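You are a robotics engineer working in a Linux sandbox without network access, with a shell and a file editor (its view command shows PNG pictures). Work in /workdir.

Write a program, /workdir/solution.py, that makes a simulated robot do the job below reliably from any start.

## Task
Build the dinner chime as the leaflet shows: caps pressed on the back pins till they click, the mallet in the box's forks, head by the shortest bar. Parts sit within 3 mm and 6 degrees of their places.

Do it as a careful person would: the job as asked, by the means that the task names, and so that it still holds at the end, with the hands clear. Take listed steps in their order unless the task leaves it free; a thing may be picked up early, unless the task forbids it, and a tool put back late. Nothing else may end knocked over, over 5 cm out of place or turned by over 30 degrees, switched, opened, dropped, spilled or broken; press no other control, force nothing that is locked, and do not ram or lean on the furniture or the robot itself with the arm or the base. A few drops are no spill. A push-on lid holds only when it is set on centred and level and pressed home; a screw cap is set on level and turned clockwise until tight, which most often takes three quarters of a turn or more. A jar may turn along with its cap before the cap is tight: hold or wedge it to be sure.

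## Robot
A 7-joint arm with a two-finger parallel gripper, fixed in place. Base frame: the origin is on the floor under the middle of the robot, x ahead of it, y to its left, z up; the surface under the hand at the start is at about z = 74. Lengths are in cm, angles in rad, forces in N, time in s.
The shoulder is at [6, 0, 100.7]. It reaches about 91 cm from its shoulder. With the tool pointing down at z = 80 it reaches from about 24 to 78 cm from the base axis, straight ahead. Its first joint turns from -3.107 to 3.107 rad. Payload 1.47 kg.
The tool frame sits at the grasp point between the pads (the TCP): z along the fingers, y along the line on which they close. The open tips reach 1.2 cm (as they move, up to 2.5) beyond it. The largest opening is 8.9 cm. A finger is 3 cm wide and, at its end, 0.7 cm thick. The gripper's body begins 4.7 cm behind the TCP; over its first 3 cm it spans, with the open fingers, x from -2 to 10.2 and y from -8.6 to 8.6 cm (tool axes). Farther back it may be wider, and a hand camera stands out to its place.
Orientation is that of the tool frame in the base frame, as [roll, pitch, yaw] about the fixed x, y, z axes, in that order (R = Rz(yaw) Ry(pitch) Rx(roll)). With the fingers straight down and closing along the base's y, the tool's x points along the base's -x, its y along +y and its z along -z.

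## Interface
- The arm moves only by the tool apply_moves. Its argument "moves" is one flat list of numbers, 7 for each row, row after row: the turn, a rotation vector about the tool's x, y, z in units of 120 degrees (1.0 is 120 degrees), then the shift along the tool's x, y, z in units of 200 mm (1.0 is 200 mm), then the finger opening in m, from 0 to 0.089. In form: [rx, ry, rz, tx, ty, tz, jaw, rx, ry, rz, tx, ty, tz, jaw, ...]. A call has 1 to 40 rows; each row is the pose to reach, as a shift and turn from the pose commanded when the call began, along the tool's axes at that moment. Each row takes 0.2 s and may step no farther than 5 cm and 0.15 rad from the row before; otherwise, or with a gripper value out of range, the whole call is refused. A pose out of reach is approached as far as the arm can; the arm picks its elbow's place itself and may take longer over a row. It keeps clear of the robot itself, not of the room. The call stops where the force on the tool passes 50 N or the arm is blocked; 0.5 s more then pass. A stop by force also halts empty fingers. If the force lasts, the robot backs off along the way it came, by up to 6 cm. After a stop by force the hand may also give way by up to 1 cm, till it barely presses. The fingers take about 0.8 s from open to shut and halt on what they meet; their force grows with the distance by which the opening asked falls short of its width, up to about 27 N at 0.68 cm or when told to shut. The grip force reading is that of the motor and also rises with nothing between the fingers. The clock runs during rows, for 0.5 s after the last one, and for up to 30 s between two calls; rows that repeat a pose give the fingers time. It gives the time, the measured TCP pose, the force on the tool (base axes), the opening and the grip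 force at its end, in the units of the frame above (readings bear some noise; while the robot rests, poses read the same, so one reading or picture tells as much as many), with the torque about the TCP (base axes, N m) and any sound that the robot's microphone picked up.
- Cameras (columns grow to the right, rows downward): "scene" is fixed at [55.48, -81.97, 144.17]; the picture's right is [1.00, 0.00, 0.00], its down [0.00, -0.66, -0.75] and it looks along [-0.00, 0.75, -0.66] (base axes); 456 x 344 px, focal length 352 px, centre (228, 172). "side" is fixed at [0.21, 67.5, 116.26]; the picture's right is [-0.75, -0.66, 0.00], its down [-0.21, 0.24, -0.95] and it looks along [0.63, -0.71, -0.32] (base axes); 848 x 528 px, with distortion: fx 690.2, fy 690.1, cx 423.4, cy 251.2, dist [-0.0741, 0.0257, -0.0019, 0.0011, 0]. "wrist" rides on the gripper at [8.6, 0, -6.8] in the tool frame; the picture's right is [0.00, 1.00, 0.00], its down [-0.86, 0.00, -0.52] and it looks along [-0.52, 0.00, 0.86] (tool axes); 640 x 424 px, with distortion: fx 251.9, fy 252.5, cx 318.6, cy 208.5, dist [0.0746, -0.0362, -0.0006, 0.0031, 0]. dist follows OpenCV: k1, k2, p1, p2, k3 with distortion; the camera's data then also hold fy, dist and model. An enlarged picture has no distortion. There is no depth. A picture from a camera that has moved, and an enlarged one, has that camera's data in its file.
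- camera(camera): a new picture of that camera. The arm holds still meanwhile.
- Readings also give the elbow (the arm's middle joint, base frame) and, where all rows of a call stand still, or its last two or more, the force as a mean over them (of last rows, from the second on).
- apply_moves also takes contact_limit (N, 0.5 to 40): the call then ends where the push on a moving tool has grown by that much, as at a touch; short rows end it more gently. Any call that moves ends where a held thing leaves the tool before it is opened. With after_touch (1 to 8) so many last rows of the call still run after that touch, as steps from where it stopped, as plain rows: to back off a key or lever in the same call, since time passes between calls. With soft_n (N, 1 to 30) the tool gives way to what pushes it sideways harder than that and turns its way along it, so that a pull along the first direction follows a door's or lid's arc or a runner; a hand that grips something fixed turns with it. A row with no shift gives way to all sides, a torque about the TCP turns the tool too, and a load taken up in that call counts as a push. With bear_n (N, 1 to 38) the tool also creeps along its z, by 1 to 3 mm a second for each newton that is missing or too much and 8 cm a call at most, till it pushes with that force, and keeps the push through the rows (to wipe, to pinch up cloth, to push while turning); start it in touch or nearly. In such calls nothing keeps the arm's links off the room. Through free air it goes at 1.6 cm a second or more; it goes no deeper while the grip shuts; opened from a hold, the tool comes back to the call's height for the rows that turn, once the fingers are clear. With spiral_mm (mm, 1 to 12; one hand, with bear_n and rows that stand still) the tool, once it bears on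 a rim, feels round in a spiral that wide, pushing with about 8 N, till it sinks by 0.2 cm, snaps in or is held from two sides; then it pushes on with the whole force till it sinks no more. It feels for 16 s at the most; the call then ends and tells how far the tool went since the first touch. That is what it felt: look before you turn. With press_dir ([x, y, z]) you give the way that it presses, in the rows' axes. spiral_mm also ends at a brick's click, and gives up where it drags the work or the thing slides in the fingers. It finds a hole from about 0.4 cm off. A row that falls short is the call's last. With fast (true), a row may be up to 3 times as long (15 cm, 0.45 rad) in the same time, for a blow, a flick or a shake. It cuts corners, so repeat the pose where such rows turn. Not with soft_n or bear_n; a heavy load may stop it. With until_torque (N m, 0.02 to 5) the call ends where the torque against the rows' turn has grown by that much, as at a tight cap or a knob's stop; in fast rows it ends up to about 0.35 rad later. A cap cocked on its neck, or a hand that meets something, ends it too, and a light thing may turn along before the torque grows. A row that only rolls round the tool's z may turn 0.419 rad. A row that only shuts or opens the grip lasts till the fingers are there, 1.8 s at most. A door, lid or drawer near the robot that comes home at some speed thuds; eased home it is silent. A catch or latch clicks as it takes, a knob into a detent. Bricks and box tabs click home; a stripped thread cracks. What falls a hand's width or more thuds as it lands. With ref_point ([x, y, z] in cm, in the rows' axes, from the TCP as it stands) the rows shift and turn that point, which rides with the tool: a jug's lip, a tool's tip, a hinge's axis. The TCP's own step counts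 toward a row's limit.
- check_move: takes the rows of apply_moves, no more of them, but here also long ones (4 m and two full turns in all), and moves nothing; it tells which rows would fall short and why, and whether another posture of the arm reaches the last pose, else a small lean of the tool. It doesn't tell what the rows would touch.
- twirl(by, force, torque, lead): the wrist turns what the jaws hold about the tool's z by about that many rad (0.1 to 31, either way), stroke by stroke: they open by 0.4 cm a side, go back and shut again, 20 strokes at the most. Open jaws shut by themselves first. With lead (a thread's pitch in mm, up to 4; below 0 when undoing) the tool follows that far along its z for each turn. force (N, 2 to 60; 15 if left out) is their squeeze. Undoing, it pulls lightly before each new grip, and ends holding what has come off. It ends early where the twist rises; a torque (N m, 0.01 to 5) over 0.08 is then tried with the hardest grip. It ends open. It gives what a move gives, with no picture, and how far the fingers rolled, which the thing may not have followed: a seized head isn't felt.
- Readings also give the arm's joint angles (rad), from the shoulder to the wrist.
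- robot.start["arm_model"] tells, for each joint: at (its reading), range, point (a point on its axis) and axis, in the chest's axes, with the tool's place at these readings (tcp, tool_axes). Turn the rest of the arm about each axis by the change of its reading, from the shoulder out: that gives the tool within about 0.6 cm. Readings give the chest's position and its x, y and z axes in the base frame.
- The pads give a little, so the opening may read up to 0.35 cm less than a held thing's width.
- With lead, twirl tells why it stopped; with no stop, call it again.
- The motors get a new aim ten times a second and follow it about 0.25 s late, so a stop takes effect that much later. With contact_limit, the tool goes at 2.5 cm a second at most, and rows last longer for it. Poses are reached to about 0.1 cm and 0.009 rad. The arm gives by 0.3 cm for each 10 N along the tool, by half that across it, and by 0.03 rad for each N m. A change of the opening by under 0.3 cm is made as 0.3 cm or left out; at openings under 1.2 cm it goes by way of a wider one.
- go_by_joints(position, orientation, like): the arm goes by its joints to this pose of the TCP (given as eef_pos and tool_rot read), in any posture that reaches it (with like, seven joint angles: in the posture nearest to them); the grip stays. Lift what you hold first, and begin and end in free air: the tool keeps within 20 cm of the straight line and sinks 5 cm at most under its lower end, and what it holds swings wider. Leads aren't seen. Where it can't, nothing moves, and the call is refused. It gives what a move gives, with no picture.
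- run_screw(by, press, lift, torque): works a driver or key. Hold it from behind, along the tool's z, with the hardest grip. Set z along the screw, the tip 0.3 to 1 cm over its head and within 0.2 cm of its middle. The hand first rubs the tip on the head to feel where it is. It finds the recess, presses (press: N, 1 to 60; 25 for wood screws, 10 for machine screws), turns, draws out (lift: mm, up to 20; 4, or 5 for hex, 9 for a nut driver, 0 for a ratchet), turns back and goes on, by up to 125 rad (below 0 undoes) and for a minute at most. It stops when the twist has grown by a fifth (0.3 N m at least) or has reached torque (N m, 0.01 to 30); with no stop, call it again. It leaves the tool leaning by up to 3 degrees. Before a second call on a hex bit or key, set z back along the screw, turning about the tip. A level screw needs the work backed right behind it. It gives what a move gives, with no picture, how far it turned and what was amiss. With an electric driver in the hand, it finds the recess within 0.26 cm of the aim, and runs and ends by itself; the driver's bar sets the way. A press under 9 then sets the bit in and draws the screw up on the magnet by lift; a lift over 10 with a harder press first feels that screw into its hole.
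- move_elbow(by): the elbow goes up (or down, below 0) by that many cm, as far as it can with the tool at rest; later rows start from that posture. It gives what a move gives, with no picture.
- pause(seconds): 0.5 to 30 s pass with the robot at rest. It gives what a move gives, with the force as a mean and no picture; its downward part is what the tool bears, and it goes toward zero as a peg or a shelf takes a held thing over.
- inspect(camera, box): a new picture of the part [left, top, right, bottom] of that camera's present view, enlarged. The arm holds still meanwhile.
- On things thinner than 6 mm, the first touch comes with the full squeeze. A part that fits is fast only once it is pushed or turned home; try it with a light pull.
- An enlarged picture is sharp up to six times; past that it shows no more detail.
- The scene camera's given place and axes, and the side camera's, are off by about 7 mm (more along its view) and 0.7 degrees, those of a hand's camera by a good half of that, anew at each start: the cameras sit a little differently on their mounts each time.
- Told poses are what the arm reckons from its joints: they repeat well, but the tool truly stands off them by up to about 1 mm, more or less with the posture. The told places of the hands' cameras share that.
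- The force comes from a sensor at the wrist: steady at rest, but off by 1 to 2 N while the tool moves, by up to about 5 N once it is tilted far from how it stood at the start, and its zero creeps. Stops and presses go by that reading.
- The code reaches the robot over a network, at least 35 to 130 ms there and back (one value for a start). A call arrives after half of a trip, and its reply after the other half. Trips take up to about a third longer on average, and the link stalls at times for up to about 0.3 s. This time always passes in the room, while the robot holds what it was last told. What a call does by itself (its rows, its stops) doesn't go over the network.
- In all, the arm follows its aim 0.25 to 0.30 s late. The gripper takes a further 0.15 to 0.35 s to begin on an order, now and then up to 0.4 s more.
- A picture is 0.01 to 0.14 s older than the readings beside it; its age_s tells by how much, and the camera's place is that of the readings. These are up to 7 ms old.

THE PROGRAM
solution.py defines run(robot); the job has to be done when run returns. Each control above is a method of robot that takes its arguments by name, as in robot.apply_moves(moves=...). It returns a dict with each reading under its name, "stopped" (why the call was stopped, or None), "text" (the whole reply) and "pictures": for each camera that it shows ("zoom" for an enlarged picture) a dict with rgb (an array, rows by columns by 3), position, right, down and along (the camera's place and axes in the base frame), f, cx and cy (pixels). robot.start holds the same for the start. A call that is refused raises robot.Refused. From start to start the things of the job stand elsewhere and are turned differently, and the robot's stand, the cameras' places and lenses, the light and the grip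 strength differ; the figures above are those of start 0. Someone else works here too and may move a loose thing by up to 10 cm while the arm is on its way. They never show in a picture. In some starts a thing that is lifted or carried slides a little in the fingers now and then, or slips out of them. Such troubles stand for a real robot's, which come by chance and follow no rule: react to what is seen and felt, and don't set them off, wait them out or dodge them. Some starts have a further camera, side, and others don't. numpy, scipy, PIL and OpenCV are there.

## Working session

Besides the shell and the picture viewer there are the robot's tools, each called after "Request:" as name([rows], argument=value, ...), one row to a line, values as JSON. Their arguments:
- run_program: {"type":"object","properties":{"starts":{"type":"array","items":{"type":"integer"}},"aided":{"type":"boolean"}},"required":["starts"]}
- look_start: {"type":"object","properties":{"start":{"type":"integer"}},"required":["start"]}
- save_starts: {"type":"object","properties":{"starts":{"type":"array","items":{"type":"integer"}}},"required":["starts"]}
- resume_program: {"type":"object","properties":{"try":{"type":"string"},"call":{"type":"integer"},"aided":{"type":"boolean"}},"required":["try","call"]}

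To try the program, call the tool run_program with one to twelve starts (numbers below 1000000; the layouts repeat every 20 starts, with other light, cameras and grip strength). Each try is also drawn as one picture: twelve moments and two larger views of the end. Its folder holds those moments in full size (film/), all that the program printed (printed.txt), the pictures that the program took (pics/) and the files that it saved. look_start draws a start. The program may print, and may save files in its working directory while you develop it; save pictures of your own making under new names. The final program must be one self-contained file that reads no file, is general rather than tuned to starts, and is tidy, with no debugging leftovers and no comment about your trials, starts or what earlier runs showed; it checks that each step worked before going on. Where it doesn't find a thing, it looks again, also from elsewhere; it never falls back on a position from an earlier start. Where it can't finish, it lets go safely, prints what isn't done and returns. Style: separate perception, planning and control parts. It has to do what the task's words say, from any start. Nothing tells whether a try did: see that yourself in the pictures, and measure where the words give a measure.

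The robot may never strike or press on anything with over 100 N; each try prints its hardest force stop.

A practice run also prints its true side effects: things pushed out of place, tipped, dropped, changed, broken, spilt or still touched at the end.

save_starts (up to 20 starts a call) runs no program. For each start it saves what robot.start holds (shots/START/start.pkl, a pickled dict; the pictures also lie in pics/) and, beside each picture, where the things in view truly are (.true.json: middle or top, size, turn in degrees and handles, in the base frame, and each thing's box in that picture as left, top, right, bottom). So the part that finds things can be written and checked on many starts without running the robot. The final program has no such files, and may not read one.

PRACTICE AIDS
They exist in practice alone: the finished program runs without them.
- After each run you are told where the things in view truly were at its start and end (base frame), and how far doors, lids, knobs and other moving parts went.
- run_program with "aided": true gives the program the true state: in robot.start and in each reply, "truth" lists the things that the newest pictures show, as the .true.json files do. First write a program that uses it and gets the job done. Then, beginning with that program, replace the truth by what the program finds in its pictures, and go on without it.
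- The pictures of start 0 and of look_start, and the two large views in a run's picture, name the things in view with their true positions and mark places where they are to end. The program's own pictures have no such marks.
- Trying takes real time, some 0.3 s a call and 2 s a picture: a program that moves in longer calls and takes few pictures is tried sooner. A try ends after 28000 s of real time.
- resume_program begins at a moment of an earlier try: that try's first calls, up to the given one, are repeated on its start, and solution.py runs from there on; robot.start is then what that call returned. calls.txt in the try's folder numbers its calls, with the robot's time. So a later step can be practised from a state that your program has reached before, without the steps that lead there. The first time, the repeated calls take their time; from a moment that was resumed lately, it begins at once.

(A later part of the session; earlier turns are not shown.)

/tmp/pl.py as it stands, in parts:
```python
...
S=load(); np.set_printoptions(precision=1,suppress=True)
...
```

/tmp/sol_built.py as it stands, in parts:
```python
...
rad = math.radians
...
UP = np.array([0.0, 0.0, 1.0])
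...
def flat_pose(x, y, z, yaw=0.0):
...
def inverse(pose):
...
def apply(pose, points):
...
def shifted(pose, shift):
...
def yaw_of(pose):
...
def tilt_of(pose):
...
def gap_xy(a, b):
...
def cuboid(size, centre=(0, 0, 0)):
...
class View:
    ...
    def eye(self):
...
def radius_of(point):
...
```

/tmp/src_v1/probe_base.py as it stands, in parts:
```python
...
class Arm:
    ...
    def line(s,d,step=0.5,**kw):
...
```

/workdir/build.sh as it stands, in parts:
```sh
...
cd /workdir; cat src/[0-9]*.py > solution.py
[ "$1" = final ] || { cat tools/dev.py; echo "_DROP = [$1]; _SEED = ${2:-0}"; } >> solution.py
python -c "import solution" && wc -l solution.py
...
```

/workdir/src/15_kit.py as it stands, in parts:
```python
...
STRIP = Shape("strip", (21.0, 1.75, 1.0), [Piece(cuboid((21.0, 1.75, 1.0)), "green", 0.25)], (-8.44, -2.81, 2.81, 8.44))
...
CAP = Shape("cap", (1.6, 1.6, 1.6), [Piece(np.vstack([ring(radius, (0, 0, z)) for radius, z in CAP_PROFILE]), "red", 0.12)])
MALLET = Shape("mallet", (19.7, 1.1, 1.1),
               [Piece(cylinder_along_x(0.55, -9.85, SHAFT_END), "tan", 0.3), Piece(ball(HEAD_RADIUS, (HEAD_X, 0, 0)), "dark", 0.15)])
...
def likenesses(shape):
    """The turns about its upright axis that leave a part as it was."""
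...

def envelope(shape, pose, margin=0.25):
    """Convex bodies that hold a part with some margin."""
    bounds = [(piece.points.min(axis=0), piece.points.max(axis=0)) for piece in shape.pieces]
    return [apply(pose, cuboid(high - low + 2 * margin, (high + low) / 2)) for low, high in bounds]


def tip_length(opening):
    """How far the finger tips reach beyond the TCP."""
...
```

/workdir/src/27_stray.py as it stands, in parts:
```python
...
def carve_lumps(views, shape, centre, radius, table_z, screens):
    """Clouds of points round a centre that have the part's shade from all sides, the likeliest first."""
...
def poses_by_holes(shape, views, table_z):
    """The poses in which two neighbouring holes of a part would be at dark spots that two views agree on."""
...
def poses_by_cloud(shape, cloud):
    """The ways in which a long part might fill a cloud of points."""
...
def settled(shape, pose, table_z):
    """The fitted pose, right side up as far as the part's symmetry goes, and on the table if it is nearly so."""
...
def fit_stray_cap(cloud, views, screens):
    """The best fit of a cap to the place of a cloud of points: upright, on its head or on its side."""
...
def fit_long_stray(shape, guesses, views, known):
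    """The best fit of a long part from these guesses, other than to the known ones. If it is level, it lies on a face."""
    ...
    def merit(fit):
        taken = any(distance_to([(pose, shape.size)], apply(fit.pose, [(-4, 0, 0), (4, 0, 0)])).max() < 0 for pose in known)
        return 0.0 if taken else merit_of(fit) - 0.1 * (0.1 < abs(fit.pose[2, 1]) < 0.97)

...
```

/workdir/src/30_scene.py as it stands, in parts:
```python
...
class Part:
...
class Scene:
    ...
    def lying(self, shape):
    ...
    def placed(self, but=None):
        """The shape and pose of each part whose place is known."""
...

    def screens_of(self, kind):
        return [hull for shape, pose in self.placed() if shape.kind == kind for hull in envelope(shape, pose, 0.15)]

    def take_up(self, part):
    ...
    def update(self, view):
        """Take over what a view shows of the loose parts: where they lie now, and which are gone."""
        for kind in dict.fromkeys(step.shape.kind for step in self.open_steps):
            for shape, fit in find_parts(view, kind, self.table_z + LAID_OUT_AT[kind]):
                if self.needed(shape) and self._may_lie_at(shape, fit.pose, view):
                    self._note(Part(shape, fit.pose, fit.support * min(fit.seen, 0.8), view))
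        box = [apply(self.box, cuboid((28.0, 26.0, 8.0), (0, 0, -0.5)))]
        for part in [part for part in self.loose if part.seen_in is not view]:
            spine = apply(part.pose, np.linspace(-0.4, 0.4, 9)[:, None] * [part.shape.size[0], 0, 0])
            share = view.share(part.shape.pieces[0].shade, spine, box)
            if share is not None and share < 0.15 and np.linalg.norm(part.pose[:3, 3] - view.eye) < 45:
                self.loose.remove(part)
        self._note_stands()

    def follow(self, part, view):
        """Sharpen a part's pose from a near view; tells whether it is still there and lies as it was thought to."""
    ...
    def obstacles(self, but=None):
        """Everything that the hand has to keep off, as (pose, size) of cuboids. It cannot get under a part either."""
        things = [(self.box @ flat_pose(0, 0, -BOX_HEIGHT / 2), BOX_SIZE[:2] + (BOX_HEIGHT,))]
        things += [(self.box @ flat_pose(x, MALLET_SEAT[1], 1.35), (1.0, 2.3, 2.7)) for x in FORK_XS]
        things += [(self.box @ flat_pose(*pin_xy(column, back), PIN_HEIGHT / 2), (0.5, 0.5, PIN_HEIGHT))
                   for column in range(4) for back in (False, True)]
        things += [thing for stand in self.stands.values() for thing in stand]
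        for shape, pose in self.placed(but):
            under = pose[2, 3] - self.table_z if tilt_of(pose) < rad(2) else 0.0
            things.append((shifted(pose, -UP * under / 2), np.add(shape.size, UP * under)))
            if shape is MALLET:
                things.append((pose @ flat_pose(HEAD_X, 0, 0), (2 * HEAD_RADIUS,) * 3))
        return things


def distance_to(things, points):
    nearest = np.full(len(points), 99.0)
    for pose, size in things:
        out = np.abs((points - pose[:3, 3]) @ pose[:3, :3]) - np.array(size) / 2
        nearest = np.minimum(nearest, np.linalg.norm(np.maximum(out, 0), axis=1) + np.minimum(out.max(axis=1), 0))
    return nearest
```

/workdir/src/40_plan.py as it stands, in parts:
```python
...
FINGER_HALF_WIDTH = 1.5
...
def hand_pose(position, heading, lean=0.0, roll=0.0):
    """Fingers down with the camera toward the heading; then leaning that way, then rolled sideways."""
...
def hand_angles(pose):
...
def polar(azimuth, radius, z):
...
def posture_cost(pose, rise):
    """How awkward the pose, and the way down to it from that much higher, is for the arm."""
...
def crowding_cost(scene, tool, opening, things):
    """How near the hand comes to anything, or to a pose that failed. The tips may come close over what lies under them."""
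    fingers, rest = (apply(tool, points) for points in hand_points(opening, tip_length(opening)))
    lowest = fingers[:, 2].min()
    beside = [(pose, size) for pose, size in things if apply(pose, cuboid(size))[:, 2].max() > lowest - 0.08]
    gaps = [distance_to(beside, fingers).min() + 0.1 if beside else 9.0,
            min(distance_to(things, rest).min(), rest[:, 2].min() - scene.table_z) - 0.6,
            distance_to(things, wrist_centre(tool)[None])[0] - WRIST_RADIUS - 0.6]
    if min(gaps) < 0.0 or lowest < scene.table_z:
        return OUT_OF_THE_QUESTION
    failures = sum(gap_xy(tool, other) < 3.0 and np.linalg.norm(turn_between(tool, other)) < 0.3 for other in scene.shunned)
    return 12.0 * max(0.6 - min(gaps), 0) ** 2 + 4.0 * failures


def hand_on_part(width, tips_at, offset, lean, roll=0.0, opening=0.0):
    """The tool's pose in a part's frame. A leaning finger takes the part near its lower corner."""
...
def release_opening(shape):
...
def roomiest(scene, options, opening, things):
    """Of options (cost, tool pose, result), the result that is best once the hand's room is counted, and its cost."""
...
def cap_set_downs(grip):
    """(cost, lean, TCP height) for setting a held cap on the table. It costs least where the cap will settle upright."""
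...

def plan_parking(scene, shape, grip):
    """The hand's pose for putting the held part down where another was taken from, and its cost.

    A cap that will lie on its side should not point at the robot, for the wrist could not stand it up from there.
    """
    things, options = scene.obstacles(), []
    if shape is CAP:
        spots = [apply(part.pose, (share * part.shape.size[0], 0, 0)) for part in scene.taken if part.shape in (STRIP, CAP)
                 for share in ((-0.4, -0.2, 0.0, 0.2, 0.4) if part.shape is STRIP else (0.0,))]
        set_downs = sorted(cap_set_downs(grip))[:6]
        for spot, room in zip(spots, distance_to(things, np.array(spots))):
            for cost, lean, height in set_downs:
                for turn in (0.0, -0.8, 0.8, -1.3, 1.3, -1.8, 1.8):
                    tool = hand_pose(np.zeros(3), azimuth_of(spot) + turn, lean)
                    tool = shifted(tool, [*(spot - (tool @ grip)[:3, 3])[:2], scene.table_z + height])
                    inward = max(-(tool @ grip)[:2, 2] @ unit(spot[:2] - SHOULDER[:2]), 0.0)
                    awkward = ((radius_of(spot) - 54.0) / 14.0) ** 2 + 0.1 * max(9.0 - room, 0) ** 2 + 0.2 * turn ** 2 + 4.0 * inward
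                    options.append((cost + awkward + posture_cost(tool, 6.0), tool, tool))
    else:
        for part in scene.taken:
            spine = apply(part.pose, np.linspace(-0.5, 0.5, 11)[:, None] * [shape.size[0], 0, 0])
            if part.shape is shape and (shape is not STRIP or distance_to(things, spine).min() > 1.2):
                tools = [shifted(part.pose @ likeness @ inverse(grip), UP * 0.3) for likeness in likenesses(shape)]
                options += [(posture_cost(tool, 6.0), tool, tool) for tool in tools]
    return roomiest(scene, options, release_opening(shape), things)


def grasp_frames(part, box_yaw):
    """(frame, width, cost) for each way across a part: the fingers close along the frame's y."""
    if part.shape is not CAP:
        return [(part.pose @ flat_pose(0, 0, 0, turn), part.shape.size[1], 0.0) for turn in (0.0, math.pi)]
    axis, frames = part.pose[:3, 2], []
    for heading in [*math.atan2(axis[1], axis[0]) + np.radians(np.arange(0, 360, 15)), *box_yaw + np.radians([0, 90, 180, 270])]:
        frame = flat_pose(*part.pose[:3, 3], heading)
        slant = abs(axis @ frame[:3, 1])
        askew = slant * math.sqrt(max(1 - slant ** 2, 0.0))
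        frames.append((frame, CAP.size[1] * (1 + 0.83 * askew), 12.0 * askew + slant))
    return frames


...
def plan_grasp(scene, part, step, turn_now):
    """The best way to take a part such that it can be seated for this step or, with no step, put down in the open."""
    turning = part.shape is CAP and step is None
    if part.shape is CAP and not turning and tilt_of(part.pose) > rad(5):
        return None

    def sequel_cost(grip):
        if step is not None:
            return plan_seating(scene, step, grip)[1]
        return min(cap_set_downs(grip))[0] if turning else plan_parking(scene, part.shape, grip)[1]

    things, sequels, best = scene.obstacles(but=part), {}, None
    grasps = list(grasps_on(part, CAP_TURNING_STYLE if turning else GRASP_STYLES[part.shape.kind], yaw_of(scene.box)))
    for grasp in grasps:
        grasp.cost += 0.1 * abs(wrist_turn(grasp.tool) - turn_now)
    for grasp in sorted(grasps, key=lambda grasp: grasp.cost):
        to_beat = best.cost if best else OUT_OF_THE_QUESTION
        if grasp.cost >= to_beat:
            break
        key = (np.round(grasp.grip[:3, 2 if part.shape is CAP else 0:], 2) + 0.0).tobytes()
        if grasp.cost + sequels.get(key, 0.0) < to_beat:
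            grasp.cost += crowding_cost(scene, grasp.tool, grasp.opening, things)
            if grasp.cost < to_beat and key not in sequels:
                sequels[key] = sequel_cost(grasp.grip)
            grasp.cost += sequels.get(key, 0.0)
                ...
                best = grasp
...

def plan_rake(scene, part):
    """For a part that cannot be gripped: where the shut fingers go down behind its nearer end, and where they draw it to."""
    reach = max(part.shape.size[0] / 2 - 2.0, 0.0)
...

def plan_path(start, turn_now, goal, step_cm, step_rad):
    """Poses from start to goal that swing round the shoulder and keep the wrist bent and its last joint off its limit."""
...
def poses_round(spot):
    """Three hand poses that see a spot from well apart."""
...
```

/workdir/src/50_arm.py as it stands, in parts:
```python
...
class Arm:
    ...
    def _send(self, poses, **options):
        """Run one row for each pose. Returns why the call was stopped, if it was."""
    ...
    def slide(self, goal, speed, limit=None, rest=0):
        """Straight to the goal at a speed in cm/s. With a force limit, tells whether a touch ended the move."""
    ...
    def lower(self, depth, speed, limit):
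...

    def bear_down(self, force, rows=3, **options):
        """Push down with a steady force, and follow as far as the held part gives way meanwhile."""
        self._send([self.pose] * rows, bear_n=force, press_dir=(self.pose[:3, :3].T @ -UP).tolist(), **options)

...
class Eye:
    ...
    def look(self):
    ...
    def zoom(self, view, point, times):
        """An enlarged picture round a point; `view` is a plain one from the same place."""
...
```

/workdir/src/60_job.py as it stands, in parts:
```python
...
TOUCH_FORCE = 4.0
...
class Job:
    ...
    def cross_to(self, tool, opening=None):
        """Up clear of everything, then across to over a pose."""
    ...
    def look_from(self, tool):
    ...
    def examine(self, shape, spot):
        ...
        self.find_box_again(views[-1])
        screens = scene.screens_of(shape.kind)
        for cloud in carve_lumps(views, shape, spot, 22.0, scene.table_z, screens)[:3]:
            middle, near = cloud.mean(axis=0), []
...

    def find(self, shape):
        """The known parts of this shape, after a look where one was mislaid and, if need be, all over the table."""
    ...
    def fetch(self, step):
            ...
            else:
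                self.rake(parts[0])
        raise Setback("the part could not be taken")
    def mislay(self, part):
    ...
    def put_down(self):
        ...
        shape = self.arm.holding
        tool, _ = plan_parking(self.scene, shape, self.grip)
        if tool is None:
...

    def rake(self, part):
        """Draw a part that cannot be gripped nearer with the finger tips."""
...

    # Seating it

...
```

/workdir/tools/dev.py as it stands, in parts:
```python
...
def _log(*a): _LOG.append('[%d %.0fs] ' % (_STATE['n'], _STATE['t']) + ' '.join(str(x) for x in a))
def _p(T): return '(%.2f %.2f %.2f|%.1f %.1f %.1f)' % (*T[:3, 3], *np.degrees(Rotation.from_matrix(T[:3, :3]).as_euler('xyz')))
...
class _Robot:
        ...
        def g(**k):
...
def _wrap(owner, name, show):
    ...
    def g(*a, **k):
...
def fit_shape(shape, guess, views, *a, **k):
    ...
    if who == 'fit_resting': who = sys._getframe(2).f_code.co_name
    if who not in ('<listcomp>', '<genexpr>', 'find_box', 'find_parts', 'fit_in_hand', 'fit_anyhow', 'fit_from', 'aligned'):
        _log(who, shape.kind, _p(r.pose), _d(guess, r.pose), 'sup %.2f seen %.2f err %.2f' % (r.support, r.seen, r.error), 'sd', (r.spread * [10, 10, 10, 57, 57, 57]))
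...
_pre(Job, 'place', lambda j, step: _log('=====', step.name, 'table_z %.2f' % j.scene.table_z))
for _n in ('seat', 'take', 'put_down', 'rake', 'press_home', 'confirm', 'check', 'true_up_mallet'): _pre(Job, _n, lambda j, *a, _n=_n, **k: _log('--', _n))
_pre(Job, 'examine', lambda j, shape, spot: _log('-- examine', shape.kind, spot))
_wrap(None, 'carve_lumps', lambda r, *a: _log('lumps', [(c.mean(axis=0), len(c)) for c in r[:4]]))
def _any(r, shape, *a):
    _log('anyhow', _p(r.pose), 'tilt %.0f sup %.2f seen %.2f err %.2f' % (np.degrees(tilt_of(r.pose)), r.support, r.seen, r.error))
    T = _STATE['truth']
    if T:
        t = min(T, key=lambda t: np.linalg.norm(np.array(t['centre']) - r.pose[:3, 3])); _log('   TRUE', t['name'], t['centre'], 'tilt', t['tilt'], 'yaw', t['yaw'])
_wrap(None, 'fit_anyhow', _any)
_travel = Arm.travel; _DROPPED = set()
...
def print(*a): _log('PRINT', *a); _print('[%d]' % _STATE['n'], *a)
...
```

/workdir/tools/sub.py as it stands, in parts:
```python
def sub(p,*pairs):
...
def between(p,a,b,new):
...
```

```bash
cd /workdir && cat > /tmp/e6.py <<'E'
from sub import *
s=open('/workdir/src/27_stray.py').read()+'''

def stray_places(scene, shape, views, spot):
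    """Where round a spot the views suggest that the part lies, the likeliest place first."""
    places = [cloud.mean(axis=0) for cloud in carve_lumps(views, shape, spot, 22.0, scene.table_z, scene.screens_of(shape.kind))]
    guesses = poses_by_holes(shape, views, scene.table_z) if shape.holes else []
    fit = fit_long_stray(shape, guesses, views, scene.poses_of(shape.kind)) if guesses else None
    return ([fit.pose[:3, 3]] if fit and fit.support > 0.5 else []) + places


def find_stray(scene, shape, views, place):
    """The pose of a part that lies anyhow at about this place, or None."""
    screens = scene.screens_of(shape.kind)
    clouds = carve_lumps(views, shape, place, 0.8 * shape.size[0] + 2.0, scene.table_z, screens)
    if shape is CAP:
        fit = fit_stray_cap(clouds[0], views, screens) if clouds else None
    else:
        guesses = (poses_by_holes(shape, views, scene.table_z) if shape.holes else []) + (poses_by_cloud(shape, clouds[0]) if clouds else [])
        fit = fit_long_stray(shape, guesses, views, scene.poses_of(shape.kind)) if guesses else None
    return settled(shape, fit.pose, scene.table_z) if fit and fit.support > 0.5 and fit.seen > 0.3 else None
'''
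open('/workdir/src/27_stray.py','w').write(s)
sub('src/27_stray.py',
("taken = any(distance_to([(pose, shape.size)], apply(fit.pose, [(-4, 0, 0), (4, 0, 0)])).max() < 0 for pose in known)",
 "taken = any(distance_to([(pose, shape.size)], apply(fit.pose, [(-4, 0, 0), (4, 0, 0)])).max() < 0.1 for pose in known)"))
sub('src/30_scene.py',
("""    def screens_of(self, kind):""","""    def poses_of(self, kind):
        return [pose for shape, pose in self.placed() if shape.kind == kind]

    def screens_of(self, kind):"""),
("""        return things


def distance_to(""",'''        return things

    def depth_on_table(self, points):
        """How far the points lie within the area spanned by all that stands or has stood on the table."""
        things = self.obstacles() + [(part.pose, part.shape.size) for part in self.taken]
        area = cv2.convexHull(np.vstack([apply(pose, cuboid(size))[:, :2] for pose, size in things]).astype(np.float32))
        return np.array([cv2.pointPolygonTest(area, (float(x), float(y)), True) for x, y, _ in points])


def top_of(thing):
    return apply(thing[0], cuboid(thing[1]))[:, 2].max()


def distance_to('''))
sub('src/15_kit.py',
('''def envelope(shape, pose, margin=0.25):''','''def spine_of(shape, pose, share=1.0):
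    """Points along a part's middle line."""
    return apply(pose, np.linspace(-share / 2, share / 2, 9)[:, None] * [shape.size[0], 0, 0])


def on_edge(shape, pose):
    return bool(shape.holes) and abs(pose[2, 1]) > math.sin(rad(40))


def envelope(shape, pose, margin=0.25):'''))
sub('src/30_scene.py',
("""            spine = apply(part.pose, np.linspace(-0.4, 0.4, 9)[:, None] * [part.shape.size[0], 0, 0])
            share = view.share(part.shape.pieces[0].shade, spine, box)
""","""            share = view.share(part.shape.pieces[0].shade, spine_of(part.shape, part.pose, 0.8), box)
"""))
sub('src/40_plan.py',
("beside = [(pose, size) for pose, size in things if apply(pose, cuboid(size))[:, 2].max() > lowest - 0.08]","beside = [thing for thing in things if top_of(thing) > lowest - 0.08]"),
("""    if part.shape is CAP and not turning and tilt_of(part.pose) > rad(5):
        return None
""","""    if on_edge(part.shape, part.pose) or part.shape is CAP and not turning and tilt_of(part.pose) > rad(5):
        return None
"""),
("""        return min(cap_set_downs(grip))[0] if turning else plan_parking(scene, part.shape, grip)[1]
""","""        return min(cap_set_downs(grip))[0] if turning else (hand_angles(inverse(grip))[1] / rad(30)) ** 2
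"""))
between('src/40_plan.py','def plan_parking(','def grasp_frames(','''def open_places(scene, shape, things, near):
    """(cost, pose) of the best few places on the open table for a part."""
    poses = [flat_pose(*polar(azimuth, radius, scene.table_z + shape.size[2] / 2), azimuth + turn)
             for azimuth in np.radians(np.arange(-90, 60, 3)) for radius in np.arange(38.0, 69.0, 3.0)
             for turn in np.radians([0] if shape is CAP else np.arange(0, 180, 22.5))]
    spines = np.array([spine_of(shape, pose) for pose in poses])
    rooms, depths = (values.reshape(len(poses), -1).min(axis=1) - shape.size[1] / 2
                     for values in (distance_to(things, spines.reshape(-1, 3)), scene.depth_on_table(spines.reshape(-1, 3))))
    places = [(((radius_of(pose[:3, 3]) - 54.0) / 14.0) ** 2 + 0.1 * max(8.0 - room, 0) ** 2 + 0.02 * max(10.0 - depth, 0) ** 2
               + gap_xy(pose, near) / 40.0, pose)
              for pose, spine, room, depth in zip(poses, spines, rooms, depths) if room > 0.8 and depth > -3.0 and max(map(radius_of, spine)) < 73.0]
    return sorted(places, key=lambda place: place[0])[:12 if shape is CAP else 40]


def plan_parking(scene, shape, grip, hand):
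    """The hand's pose for putting the held part down: back on its stand if that is free, or else on the open table.

    A cap that will lie on its side should not point at the robot, for the wrist could not stand it up from there.
    """
    things, options = scene.obstacles(), []
    places = open_places(scene, shape, things, hand)
    if shape is CAP:
        for (cost, place), (tipping, lean, height), turn in product(places, sorted(cap_set_downs(grip))[:6], (0, -0.8, 0.8, -1.3, 1.3, -1.8, 1.8)):
            tool = hand_pose(np.zeros(3), yaw_of(place) + turn, lean)
            tool = shifted(tool, [*(place - tool @ grip)[:2, 3], scene.table_z + height])
            options.append((cost + tipping + 0.2 * turn ** 2 + 4.0 * max(-(tool @ grip)[:3, 2] @ place[:3, 0], 0.0), tool))
    else:
        others = [(pose, other.size) for other, pose in scene.placed()]
        places += [(-3.0, part.pose) for part in scene.taken if part.shape is shape and shape is not STRIP
                   and distance_to(others, spine_of(shape, part.pose)).min() > shape.size[1] / 2 + 1.5]
        for (cost, place), likeness in product(places, likenesses(shape) if shape.holes else likenesses(STRIP)):
            if cost >= 0 or shape.holes or likeness[0, 0] > 0:
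                options.append((cost, shifted(place @ likeness @ inverse(grip), UP * (1.0 if shape is MALLET else 0.3))))
    return roomiest(scene, [(cost + posture_cost(tool, 6.0), tool, tool) for cost, tool in options], release_opening(shape), things)[0]


''')
sub('src/40_plan.py',
('''"""For a part that cannot be gripped: where''','''"""For a part that lies too far off to be gripped: where'''),
('''def plan_path(''','''def plan_drag(scene, part):
    """For a long part that is hemmed in or stands on its edge: where the shut fingers press on it, and where they drag it to."""
    shape, things, options = part.shape, scene.obstacles(but=part), []
    flat = flat_pose(*part.pose[:3, 3], yaw_of(part.pose))
    half_height = np.abs(part.pose[2, 1:3]) @ shape.size[1:] / 2
    walls = [thing for thing in things if top_of(thing) > flat[2, 3] - half_height + 0.25]
    sides = np.vstack([spine_of(shape, part.pose) + side * shape.size[1] / 2 * flat[:3, 1] for side in (-1, 1)])
    shifts = [(0.0, y, 0.0) for y in (-5.0, -3.2, -1.8, 1.8, 3.2, 5.0)]
    shifts += [] if on_edge(shape, part.pose) else [(x, y, 0.0) for x in (-12, -8, -4, 4, 8, 12) for y in (-1.0, 0.0, 1.0)]
    for shift in shifts:
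        way, end = flat[:3, :3] @ shift, flat @ flat_pose(*shift)
        jam = min(distance_to(walls, sides).min(), 0.0) - distance_to(walls, np.vstack([sides + share * way for share in (0.3, 0.6, 1.0)])).min()
        grasps = [end @ flat_pose(0, 0, 0, turn) @ hand_on_part(shape.size[1], 0.2 - shape.size[2] / 2, 0.0, rad(lean))
                  for turn in (0.0, math.pi) for lean in (0, 20)]
        ease = roomiest(scene, [(posture_cost(tool, 5.0), tool, tool) for tool in grasps], shape.size[1] + 1.0, things)[1]
        cost = min(ease, 15.0) + 20.0 * max(jam, 0.0) + 0.15 * np.linalg.norm(way) + 2.0 * max(-scene.depth_on_table(end[None, :3, 3])[0] - 2.0, 0.0)
        for along, turn, lean in product((0.0, -0.15, 0.15, -0.33, 0.33), np.radians([0, 90, 180, 270]), np.radians([10, 25])):
            tool = hand_pose(np.zeros(3), yaw_of(flat) + turn, lean)
            spot = apply(part.pose, (along * shape.size[0], 0, 0)) + UP * half_height
            tool = shifted(tool, spot - apply(tool, (-FINGER_HALF_WIDTH, 0, tip_length(0.0))))
            drawn = shifted(tool, way)
            awkward = max(posture_cost(tool, 5.0), posture_cost(drawn, 5.0)) + abs(along) * (3.0 if shift[0] else 20.0) + lean
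            options.append((cost + awkward, tool, (tool, drawn)))
    options = sorted(options, key=lambda option: option[0])[:300]
    return roomiest(scene, [(cost + crowding_cost(scene, way[1], 0.0, things), tool, way) for cost, tool, way in options], 0.0, things)[0]


def plan_path('''))
sub('src/50_arm.py',
('''    def bear_down(self, force, rows=3, **options):
        """Push down with a steady force, and follow as far as the held part gives way meanwhile."""
        self._send([self.pose] * rows, bear_n=force,''','''    def bear_down(self, force, rows=3, way=np.zeros(3), **options):
        """Push down with a steady force, and follow as far as what is pushed gives way; meanwhile go a level way, if given."""
        self._send([shifted(self.pose, share * way) for share in np.linspace(0.0, 1.0, rows)], bear_n=force,
                  '''))
between('src/60_job.py','        screens = scene.screens_of(shape.kind)\n','    def find(self, shape):','''        for place in stray_places(scene, shape, views, spot)[:3]:
            near = []
            for pose in reversed(poses_round(place)):
                view = self.look_from(pose)
                near.append(self.eye.zoom(view, place, 5.0) if shape is CAP else view)
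            pose = find_stray(scene, shape, near, place)
            if pose is not None:
                scene.loose.append(Part(shape, pose, strayed=True))
                return

''')
between('src/60_job.py','    def rake(self, part):','    # Seating it','''    def nudge(self, part):
        """Move a part that cannot be gripped where it lies with the shut fingers: rake it nearer, or drag it clear."""
        arm, scene = self.arm, self.scene
        near = part.shape is not CAP and (radius_of(part.pose[:3, 3]) < 70.0 or on_edge(part.shape, part.pose))
        for planner in (plan_drag, plan_rake) if near else (plan_rake,):
            plan = planner(scene, part)
            if plan is None:
                continue
            self.cross_to(plan[0], 0.0)
            before = part.pose
            if scene.follow(part, self.eye.look()) or part.strayed:
                first, last = (part.pose @ inverse(before) @ pose for pose in plan)
                (self.rake if planner is plan_rake else self.drag)(first, (last - first)[:3, 3])
            scene.shunned.append(plan[0])
            break
        self.mislay(part)

    def rake(self, behind, way):
        if not self.arm.slide(behind, 2.0, TOUCH_FORCE):
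            self.arm.slide(shifted(behind, way), 2.0, 8.0)
            self.arm.slide(shifted(self.arm.pose, UP * 0.5 - 0.15 * way), 2.0)

    def drag(self, on_top, way):
        arm = self.arm
        if arm.slide(shifted(on_top, UP * 0.8), 2.5, TOUCH_FORCE) or not arm.slide(shifted(on_top, -UP * 0.5), 1.0, 3.0):
            return
        arm.bear_down(8.0, 8 + math.ceil(2.0 * np.linalg.norm(way)), way)
        arm.lower(-1.5, 2.0, None)

''')
sub('src/60_job.py',("self.rake(parts[0])","self.nudge(parts[0])"),
("tool, _ = plan_parking(self.scene, shape, self.grip)","tool = plan_parking(self.scene, shape, self.grip, self.arm.pose)"))
sub('tools/dev.py',("'put_down', 'rake',","'put_down', 'rake', 'drag', 'nudge',"),("'fit_from', 'aligned')","'fit_from', 'aligned', 'fit_long_stray')"),
("""def _any(r, shape, *a):
    _log('anyhow', _p(r.pose), 'tilt %.0f sup %.2f seen %.2f err %.2f' % (np.degrees(tilt_of(r.pose)), r.support, r.seen, r.error))
""","""def _any(r, *a):
    if __import__('sys')._getframe(2).f_code.co_name != 'find_stray': return
    _log('anyhow', _p(r.pose), 'tilt %.0f sup %.2f seen %.2f err %.2f' % (np.degrees(tilt_of(r.pose)), r.support, r.seen, r.error))
"""),
("_wrap(None, 'fit_anyhow', _any)","_wrap(None, 'fit_stray_cap', _any); _wrap(None, 'fit_long_stray', _any)"))
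E
PYTHONPATH=tools python /tmp/e6.py && ./build.sh && cat > /tmp/pp.py <<'E'
exec(open('/tmp/pl.py').read().split("if __name__")[0])
for s in range(20):
    sc=scene(s); o=[]; t0=time.time()
    for i,st in enumerate(sc.wanted):
        p=sc.lying(st.shape)[0]; g=S.plan_grasp(sc,p,st,0.) if i in (0,1,2,6,10) else None
        sc.take_up(p)
        if g:
            if i in (2,10): keep=sc.taken; sc.taken=[S.Part(S.CAP,q.pose) if q is p else q for q in keep]
            t=S.plan_parking(sc,st.shape,g.grip,sc.box)
            if i in (2,10): sc.taken=keep
            if t is None: o.append(st.shape.kind+' NONE')
            else:
                q=t@g.grip; sp=S.spine_of(st.shape,q); o.append('%s(%.0f %.0f) room %.1f d %.0f'%(st.shape.kind[0],*q[:2,3],S.distance_to(sc.obstacles(),sp).min()-st.shape.size[1]/2,sc.depth_on_table(sp).min()))
        sc.done.append(st)
    print(s,'%.0fs'%(time.time()-t0),' | '.join(o))
E
python /tmp/pp.py
```

```text
2111 solution.py
0 2s s(60 -24) room 4.2 d 5 | s(59 -27) room 8.0 d 4 | bar NONE | c(56 -25) room 6.9 d 11 | m(60 -31) room 6.5 d 9
1 2s s(47 -16) room 5.4 d 8 | s(47 -16) room 5.4 d 8 | bar NONE | c(47 -23) room 6.9 d 9 | m(59 -27) room 6.5 d 9
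2 1s s(33 -53) room 2.8 d 5 | bar NONE | c(31 -50) room 7.7 d 9 | m(34 -55) room 7.8 d 7
3 2s s(44 -15) room 4.6 d 5 | s(43 -19) room 6.4 d 6 | bar NONE | c(49 -31) room 7.6 d 9 | m(50 -29) room 7.5 d 8
4 2s s(37 -35) room 5.8 d 10 | s(37 -31) room 8.3 d 8 | bar NONE | c(45 -26) room 6.7 d 10 | m(26 -46) room 7.4 d 8
5 2s s(47 -16) room 5.5 d 8 | s(47 -16) room 5.5 d 8 | bar NONE | c(64 12) room 6.4 d 8 | m(60 -31) room 7.2 d 9
6 2s s(59 -27) room 1.9 d 7 | s(54 -28) room 3.6 d 3 | bar NONE | c(57 -29) room 4.9 d 11 | m(60 -31) room 6.3 d 6
7 2s s(47 -4) room 4.2 d 4 | s(49 -11) room 3.9 d 5 | bar NONE | c(60 -14) room 6.7 d 11 | m(60 -14) room 6.9 d 5
8 2s s(37 -31) room 5.5 d 7 | s(34 -34) room 8.0 d 9 | bar NONE | c(29 -45) room 7.3 d 15 | m(29 -45) room 7.3 d 12
9 2s s(59 -27) room 3.2 d 6 | s(59 -17) room 5.2 d 7 | bar NONE | c(54 -22) room 8.1 d 10 | m(61 -21) room 8.9 d 8
10 1s s(61 -28) room 6.4 d 8 | s(59 -27) room 7.2 d 6 | bar NONE | c(59 -27) room 7.2 d 14 | m(61 -28) room 6.5 d 7
11 2s s(63 -25) room 3.4 d 6 | s(59 -27) room 3.6 d 7 | bar NONE | c(65 -26) room 6.9 d 13 | m(61 -28) room 7.5 d 8
12 1s s(60 -31) room 3.9 d 11 | s(55 -32) room 2.4 d 5 | bar NONE | c(46 -29) room 6.6 d 8 | m(55 -32) room 6.9 d 8
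13 1s s(63 -25) room 3.8 d 9 | s(61 -28) room 5.4 d 8 | bar NONE | c(54 -28) room 6.6 d 11 | m(61 -28) room 6.8 d 9
14 2s s(39 -33) room 6.0 d 5 | s(39 -33) room 6.0 d 5 | bar NONE | c(30 -54) room 7.9 d 12 | m(31 -57) room 7.8 d 6
15 1s s(48 -42) room 3.8 d 6 | s(45 -44) room 6.0 d 4 | bar NONE | c(51 -33) room 6.7 d 9 | m(57 -41) room 7.9 d 9
16 1s s(60 -24) room 2.6 d 3 | s(60 -31) room 5.5 d 4 | bar NONE | c(59 -27) room 6.7 d 12 | m(61 -28) room 8.0 d 5
17 2s s(46 -9) room 5.5 d 1 | s(63 -25) room 5.0 d 3 | bar NONE | c(59 17) room 6.4 d 10 | m(63 -25) room 6.5 d 4
18 1s s(57 -23) room 3.6 d 9 | s(56 -25) room 4.3 d 7 | bar NONE | c(56 -25) room 5.9 d 13 | m(59 -27) room 7.4 d 8
19 1s s(34 -55) room 5.1 d 5 | s(31 -57) room 7.8 d 4 | bar NONE | c(30 -54) room 7.8 d 12 | m(29 -61) room 9.7 d 8
```

```bash
cd /workdir && ls && wc -l src/*.py && cat build.sh && cat src/10_model.py src/15_kit.py
```

```text
build.sh
pics
runs
shots
solution.py
src
start0
tools
viz
    92 src/10_model.py
   130 src/15_kit.py
   260 src/20_view.py
   189 src/25_detect.py
   155 src/27_stray.py
   215 src/30_scene.py
   380 src/40_plan.py
   164 src/50_arm.py
   428 src/60_job.py
    54 src/probe_base.py
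  2067 total
#!/bin/bash
# build.sh [final | "6,7,8" [seed]]   (steps at which the dev build lets the part fall once)
cd /workdir; cat src/[0-9]*.py > solution.py
[ "$1" = final ] || { cat tools/dev.py; echo "_DROP = [$1]; _SEED = ${2:-0}"; } >> solution.py
python -c "import solution" && wc -l solution.py
python -m pyflakes solution.py 2>/dev/null | head
"""Build the dinner chime: strips on the pin rows, bars on the pins, caps on the back pins, mallet in the forks.

Parts of this file: geometry, the kit's shapes, perception, planning, control, and the job itself.
Lengths are in cm and angles in rad; poses are 4 x 4 matrices in the base frame.
"""
import math
from collections import Counter
from contextlib import suppress
from copy import copy
from dataclasses import dataclass, field, replace
from itertools import combinations, product

import cv2
import numpy as np
from scipy import ndimage
from scipy.spatial.transform import Rotation

rad = math.radians

# ---------------------------------------------------------------------------------------------------------------------
# Geometry
# ---------------------------------------------------------------------------------------------------------------------

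UP = np.array([0.0, 0.0, 1.0])


def wrap(angle):
    return (angle + math.pi) % (2 * math.pi) - math.pi


def pose_of(rotation, position):
    pose = np.eye(4)
    pose[:3, :3] = rotation
    pose[:3, 3] = position
    return pose


def twist(six):
    """The pose made of a shift (first three) and a rotation vector (last three)."""
    return pose_of(cv2.Rodrigues(np.array(six[3:], float))[0], six[:3])


def flat_pose(x, y, z, yaw=0.0):
    return twist([x, y, z, 0.0, 0.0, yaw])


def inverse(pose):
    return pose_of(pose[:3, :3].T, -pose[:3, :3].T @ pose[:3, 3])


def apply(pose, points):
    return np.asarray(points, float) @ pose[:3, :3].T + pose[:3, 3]


def shifted(pose, shift):
    return pose_of(pose[:3, :3], pose[:3, 3] + shift)


def yaw_of(pose):
    return math.atan2(pose[1, 0], pose[0, 0])


def tilt_of(pose):
    return math.acos(np.clip(pose[2, 2], -1, 1))


def turn_between(a, b):
    return Rotation.from_matrix(a[:3, :3].T @ b[:3, :3]).as_rotvec()


def unit(vector):
    return vector / max(np.linalg.norm(vector), 1e-9)


def gap_xy(a, b):
    return math.hypot(a[0, 3] - b[0, 3], a[1, 3] - b[1, 3])


def cuboid(size, centre=(0, 0, 0)):
    signs = np.array([[x, y, z] for x in (-1, 1) for y in (-1, 1) for z in (-1, 1)])
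    return signs * np.array(size) / 2 + centre


def ring(radius, centre=(0, 0, 0), count=20):
    angles = np.arange(count) * 2 * math.pi / count
    return np.column_stack([radius * np.cos(angles), radius * np.sin(angles), np.zeros(count)]) + centre


def ball(radius, centre):
    return np.vstack([ring(radius * math.cos(a), np.add(centre, UP * radius * math.sin(a)), 24)
                      for a in np.linspace(-1.45, 1.45, 13)])


# ---------------------------------------------------------------------------------------------------------------------
# The kit and the hand
# ---------------------------------------------------------------------------------------------------------------------

TABLE_Z = 74.0
BOX_SIZE = (27.0, 25.0, 4.0)
BOX_HEIGHT = 4.4
PIN_HEIGHT = 2.7
BAR_LENGTHS = (19.0, 17.0, 15.0, 13.0)
BAR_XS = (-8.4, -2.8, 2.8, 8.4)
BAR_ROW_Y = 1.5
BAR_HOLE_SHARE = 0.276
SOUND_HOLE_RADIUS = 1.1
RACK_HEIGHT = 1.4
MALLET_SEAT = (0.03, -10.92, 1.92)
FORK_XS = (-6.47, 6.03)
HEAD_X, HEAD_RADIUS, SHAFT_END = 8.5, 1.35, 7.2
CAP_PROFILE = ((0.8, -0.8), (0.8, 0.5), (0.6, 0.8))


@dataclass(eq=False)
class Piece:
    """A convex body (or a flat patch) of one shade, whose outline is searched for in pictures."""
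    points: np.ndarray
    shade: str
    spacing: float
    top_only: bool = False
    layer: int = 0          # hides the pieces of its own layer and of those under it


@dataclass(eq=False)
class Shape:
    """A kind of thing. Parts have their origin in the middle and x along their length."""
    kind: str
    size: tuple
    pieces: list
    holes: tuple = ()
    play: float = 0.0       # how far its pieces may be off their places


def cylinder_along_x(radius, start, end):
    return np.vstack([ring(radius, (0, 0, x), 16)[:, [2, 0, 1]] for x in (start, end)])


BOX = Shape("box", BOX_SIZE,
            [Piece(cuboid(BOX_SIZE, (0, 0, -BOX_SIZE[2] / 2)), "wood", 0.5, top_only=True, layer=-1)]
            + [Piece(ring(SOUND_HOLE_RADIUS, (x, BAR_ROW_Y, 0), 24), "hole", 0.3) for x in BAR_XS])
STRIP = Shape("strip", (21.0, 1.75, 1.0), [Piece(cuboid((21.0, 1.75, 1.0)), "green", 0.25)], (-8.44, -2.81, 2.81, 8.44))
BARS = [Shape("bar", (length, 3.2, 0.6), [Piece(cuboid((length, 3.2, 0.6)), "brass", 0.25)],
              (-BAR_HOLE_SHARE * length, BAR_HOLE_SHARE * length)) for length in BAR_LENGTHS]
CAP = Shape("cap", (1.6, 1.6, 1.6), [Piece(np.vstack([ring(radius, (0, 0, z)) for radius, z in CAP_PROFILE]), "red", 0.12)])
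MALLET = Shape("mallet", (19.7, 1.1, 1.1),
               [Piece(cylinder_along_x(0.55, -9.85, SHAFT_END), "tan", 0.3), Piece(ball(HEAD_RADIUS, (HEAD_X, 0, 0)), "dark", 0.15)])


def pin_xy(column, back):
    """Where a pin stands on the box. The box's origin is the middle of its top, with y toward the back."""
    return BAR_XS[column], BAR_ROW_Y + (1 if back else -1) * BAR_HOLE_SHARE * BAR_LENGTHS[column]


@dataclass(eq=False)
class Step:
    """One part of the leaflet's build, with its seat in the box's frame."""
    name: str
    shape: Shape
    seat: np.ndarray
    entry: float            # how far over its seat the part first meets a pin or fork


def leaflet_steps():
    steps = []
    for back, name in ((True, "back"), (False, "front")):
        (x0, y0), (x1, y1) = pin_xy(0, back), pin_xy(3, back)
        seat = flat_pose((x0 + x1) / 2, (y0 + y1) / 2, 0.5, math.atan2(y1 - y0, x1 - x0))
        steps.append(Step(f"{name} cushion strip", STRIP, seat, PIN_HEIGHT))
    names = ("longest", "long", "short", "shortest")
    for name, bar, x in zip(names, BARS, BAR_XS):
        steps.append(Step(f"{name} bar", bar, flat_pose(x, BAR_ROW_Y, 1.3, math.pi / 2), PIN_HEIGHT - 1.0))
    for column, name in enumerate(names):
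        steps.append(Step(f"cap of the {name} bar", CAP, flat_pose(*pin_xy(column, True), 2.6), PIN_HEIGHT - 1.8))
    return steps + [Step("mallet", MALLET, flat_pose(*MALLET_SEAT), 1.25)]


def assembly(steps):
    """The box with the parts of these steps on it, as one shape."""
    layers = {"strip": 1, "bar": 2, "cap": 3, "mallet": 3}
    parts = [Piece(apply(step.seat, piece.points), piece.shade, 3 * piece.spacing, layer=layers[step.shape.kind])
             for step in steps for piece in step.shape.pieces]
    return Shape("box", BOX_SIZE, BOX.pieces + parts, play=0.12)


def likenesses(shape):
    """The turns about its upright axis that leave a part as it was."""
    count = {"cap": 24, "mallet": 1}.get(shape.kind, 2)
    return [flat_pose(0, 0, 0, 2 * math.pi * k / count) for k in range(count)]


def spine_of(shape, pose, share=1.0):
    """Points along a part's middle line."""
    return apply(pose, np.linspace(-share / 2, share / 2, 9)[:, None] * [shape.size[0], 0, 0])


def on_edge(shape, pose):
    return bool(shape.holes) and abs(pose[2, 1]) > math.sin(rad(40))


def envelope(shape, pose, margin=0.25):
    """Convex bodies that hold a part with some margin."""
    bounds = [(piece.points.min(axis=0), piece.points.max(axis=0)) for piece in shape.pieces]
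    return [apply(pose, cuboid(high - low + 2 * margin, (high + low) / 2)) for low, high in bounds]


def tip_length(opening):
    """How far the finger tips reach beyond the TCP."""
    return float(np.interp(opening, [0.0, 1.8, 3.0, 4.2, 6.0, 8.9], [2.46, 2.54, 2.5, 2.4, 2.13, 1.25]))


def finger_hulls(opening):
    """Convex bodies, in the tool frame, that hold all that the hand camera sees of the two fingers."""
    tip, inner = tip_length(opening), opening / 2
    hulls = []
    for side in (-1, 1):
        pad = [[x, side * y, z] for x in (-1.75, 1.75)
               for y, z in ((inner - 0.1, tip + 0.1), (inner + 0.95, tip + 0.1), (inner - 0.1, tip - 6.5), (inner + 1.6, tip - 4.5))]
        links = [[x, side * y, z] for x in (-2.0, 2.0)
                 for y, z in ((inner + 0.1, tip - 4.2), (inner + 2.0, tip - 4.0), (inner - 0.2, tip - 7.5), (7.5, -5.5), (0.0, -6.0))]
        hulls += [np.array(pad), np.array(links)]
    return hulls
```

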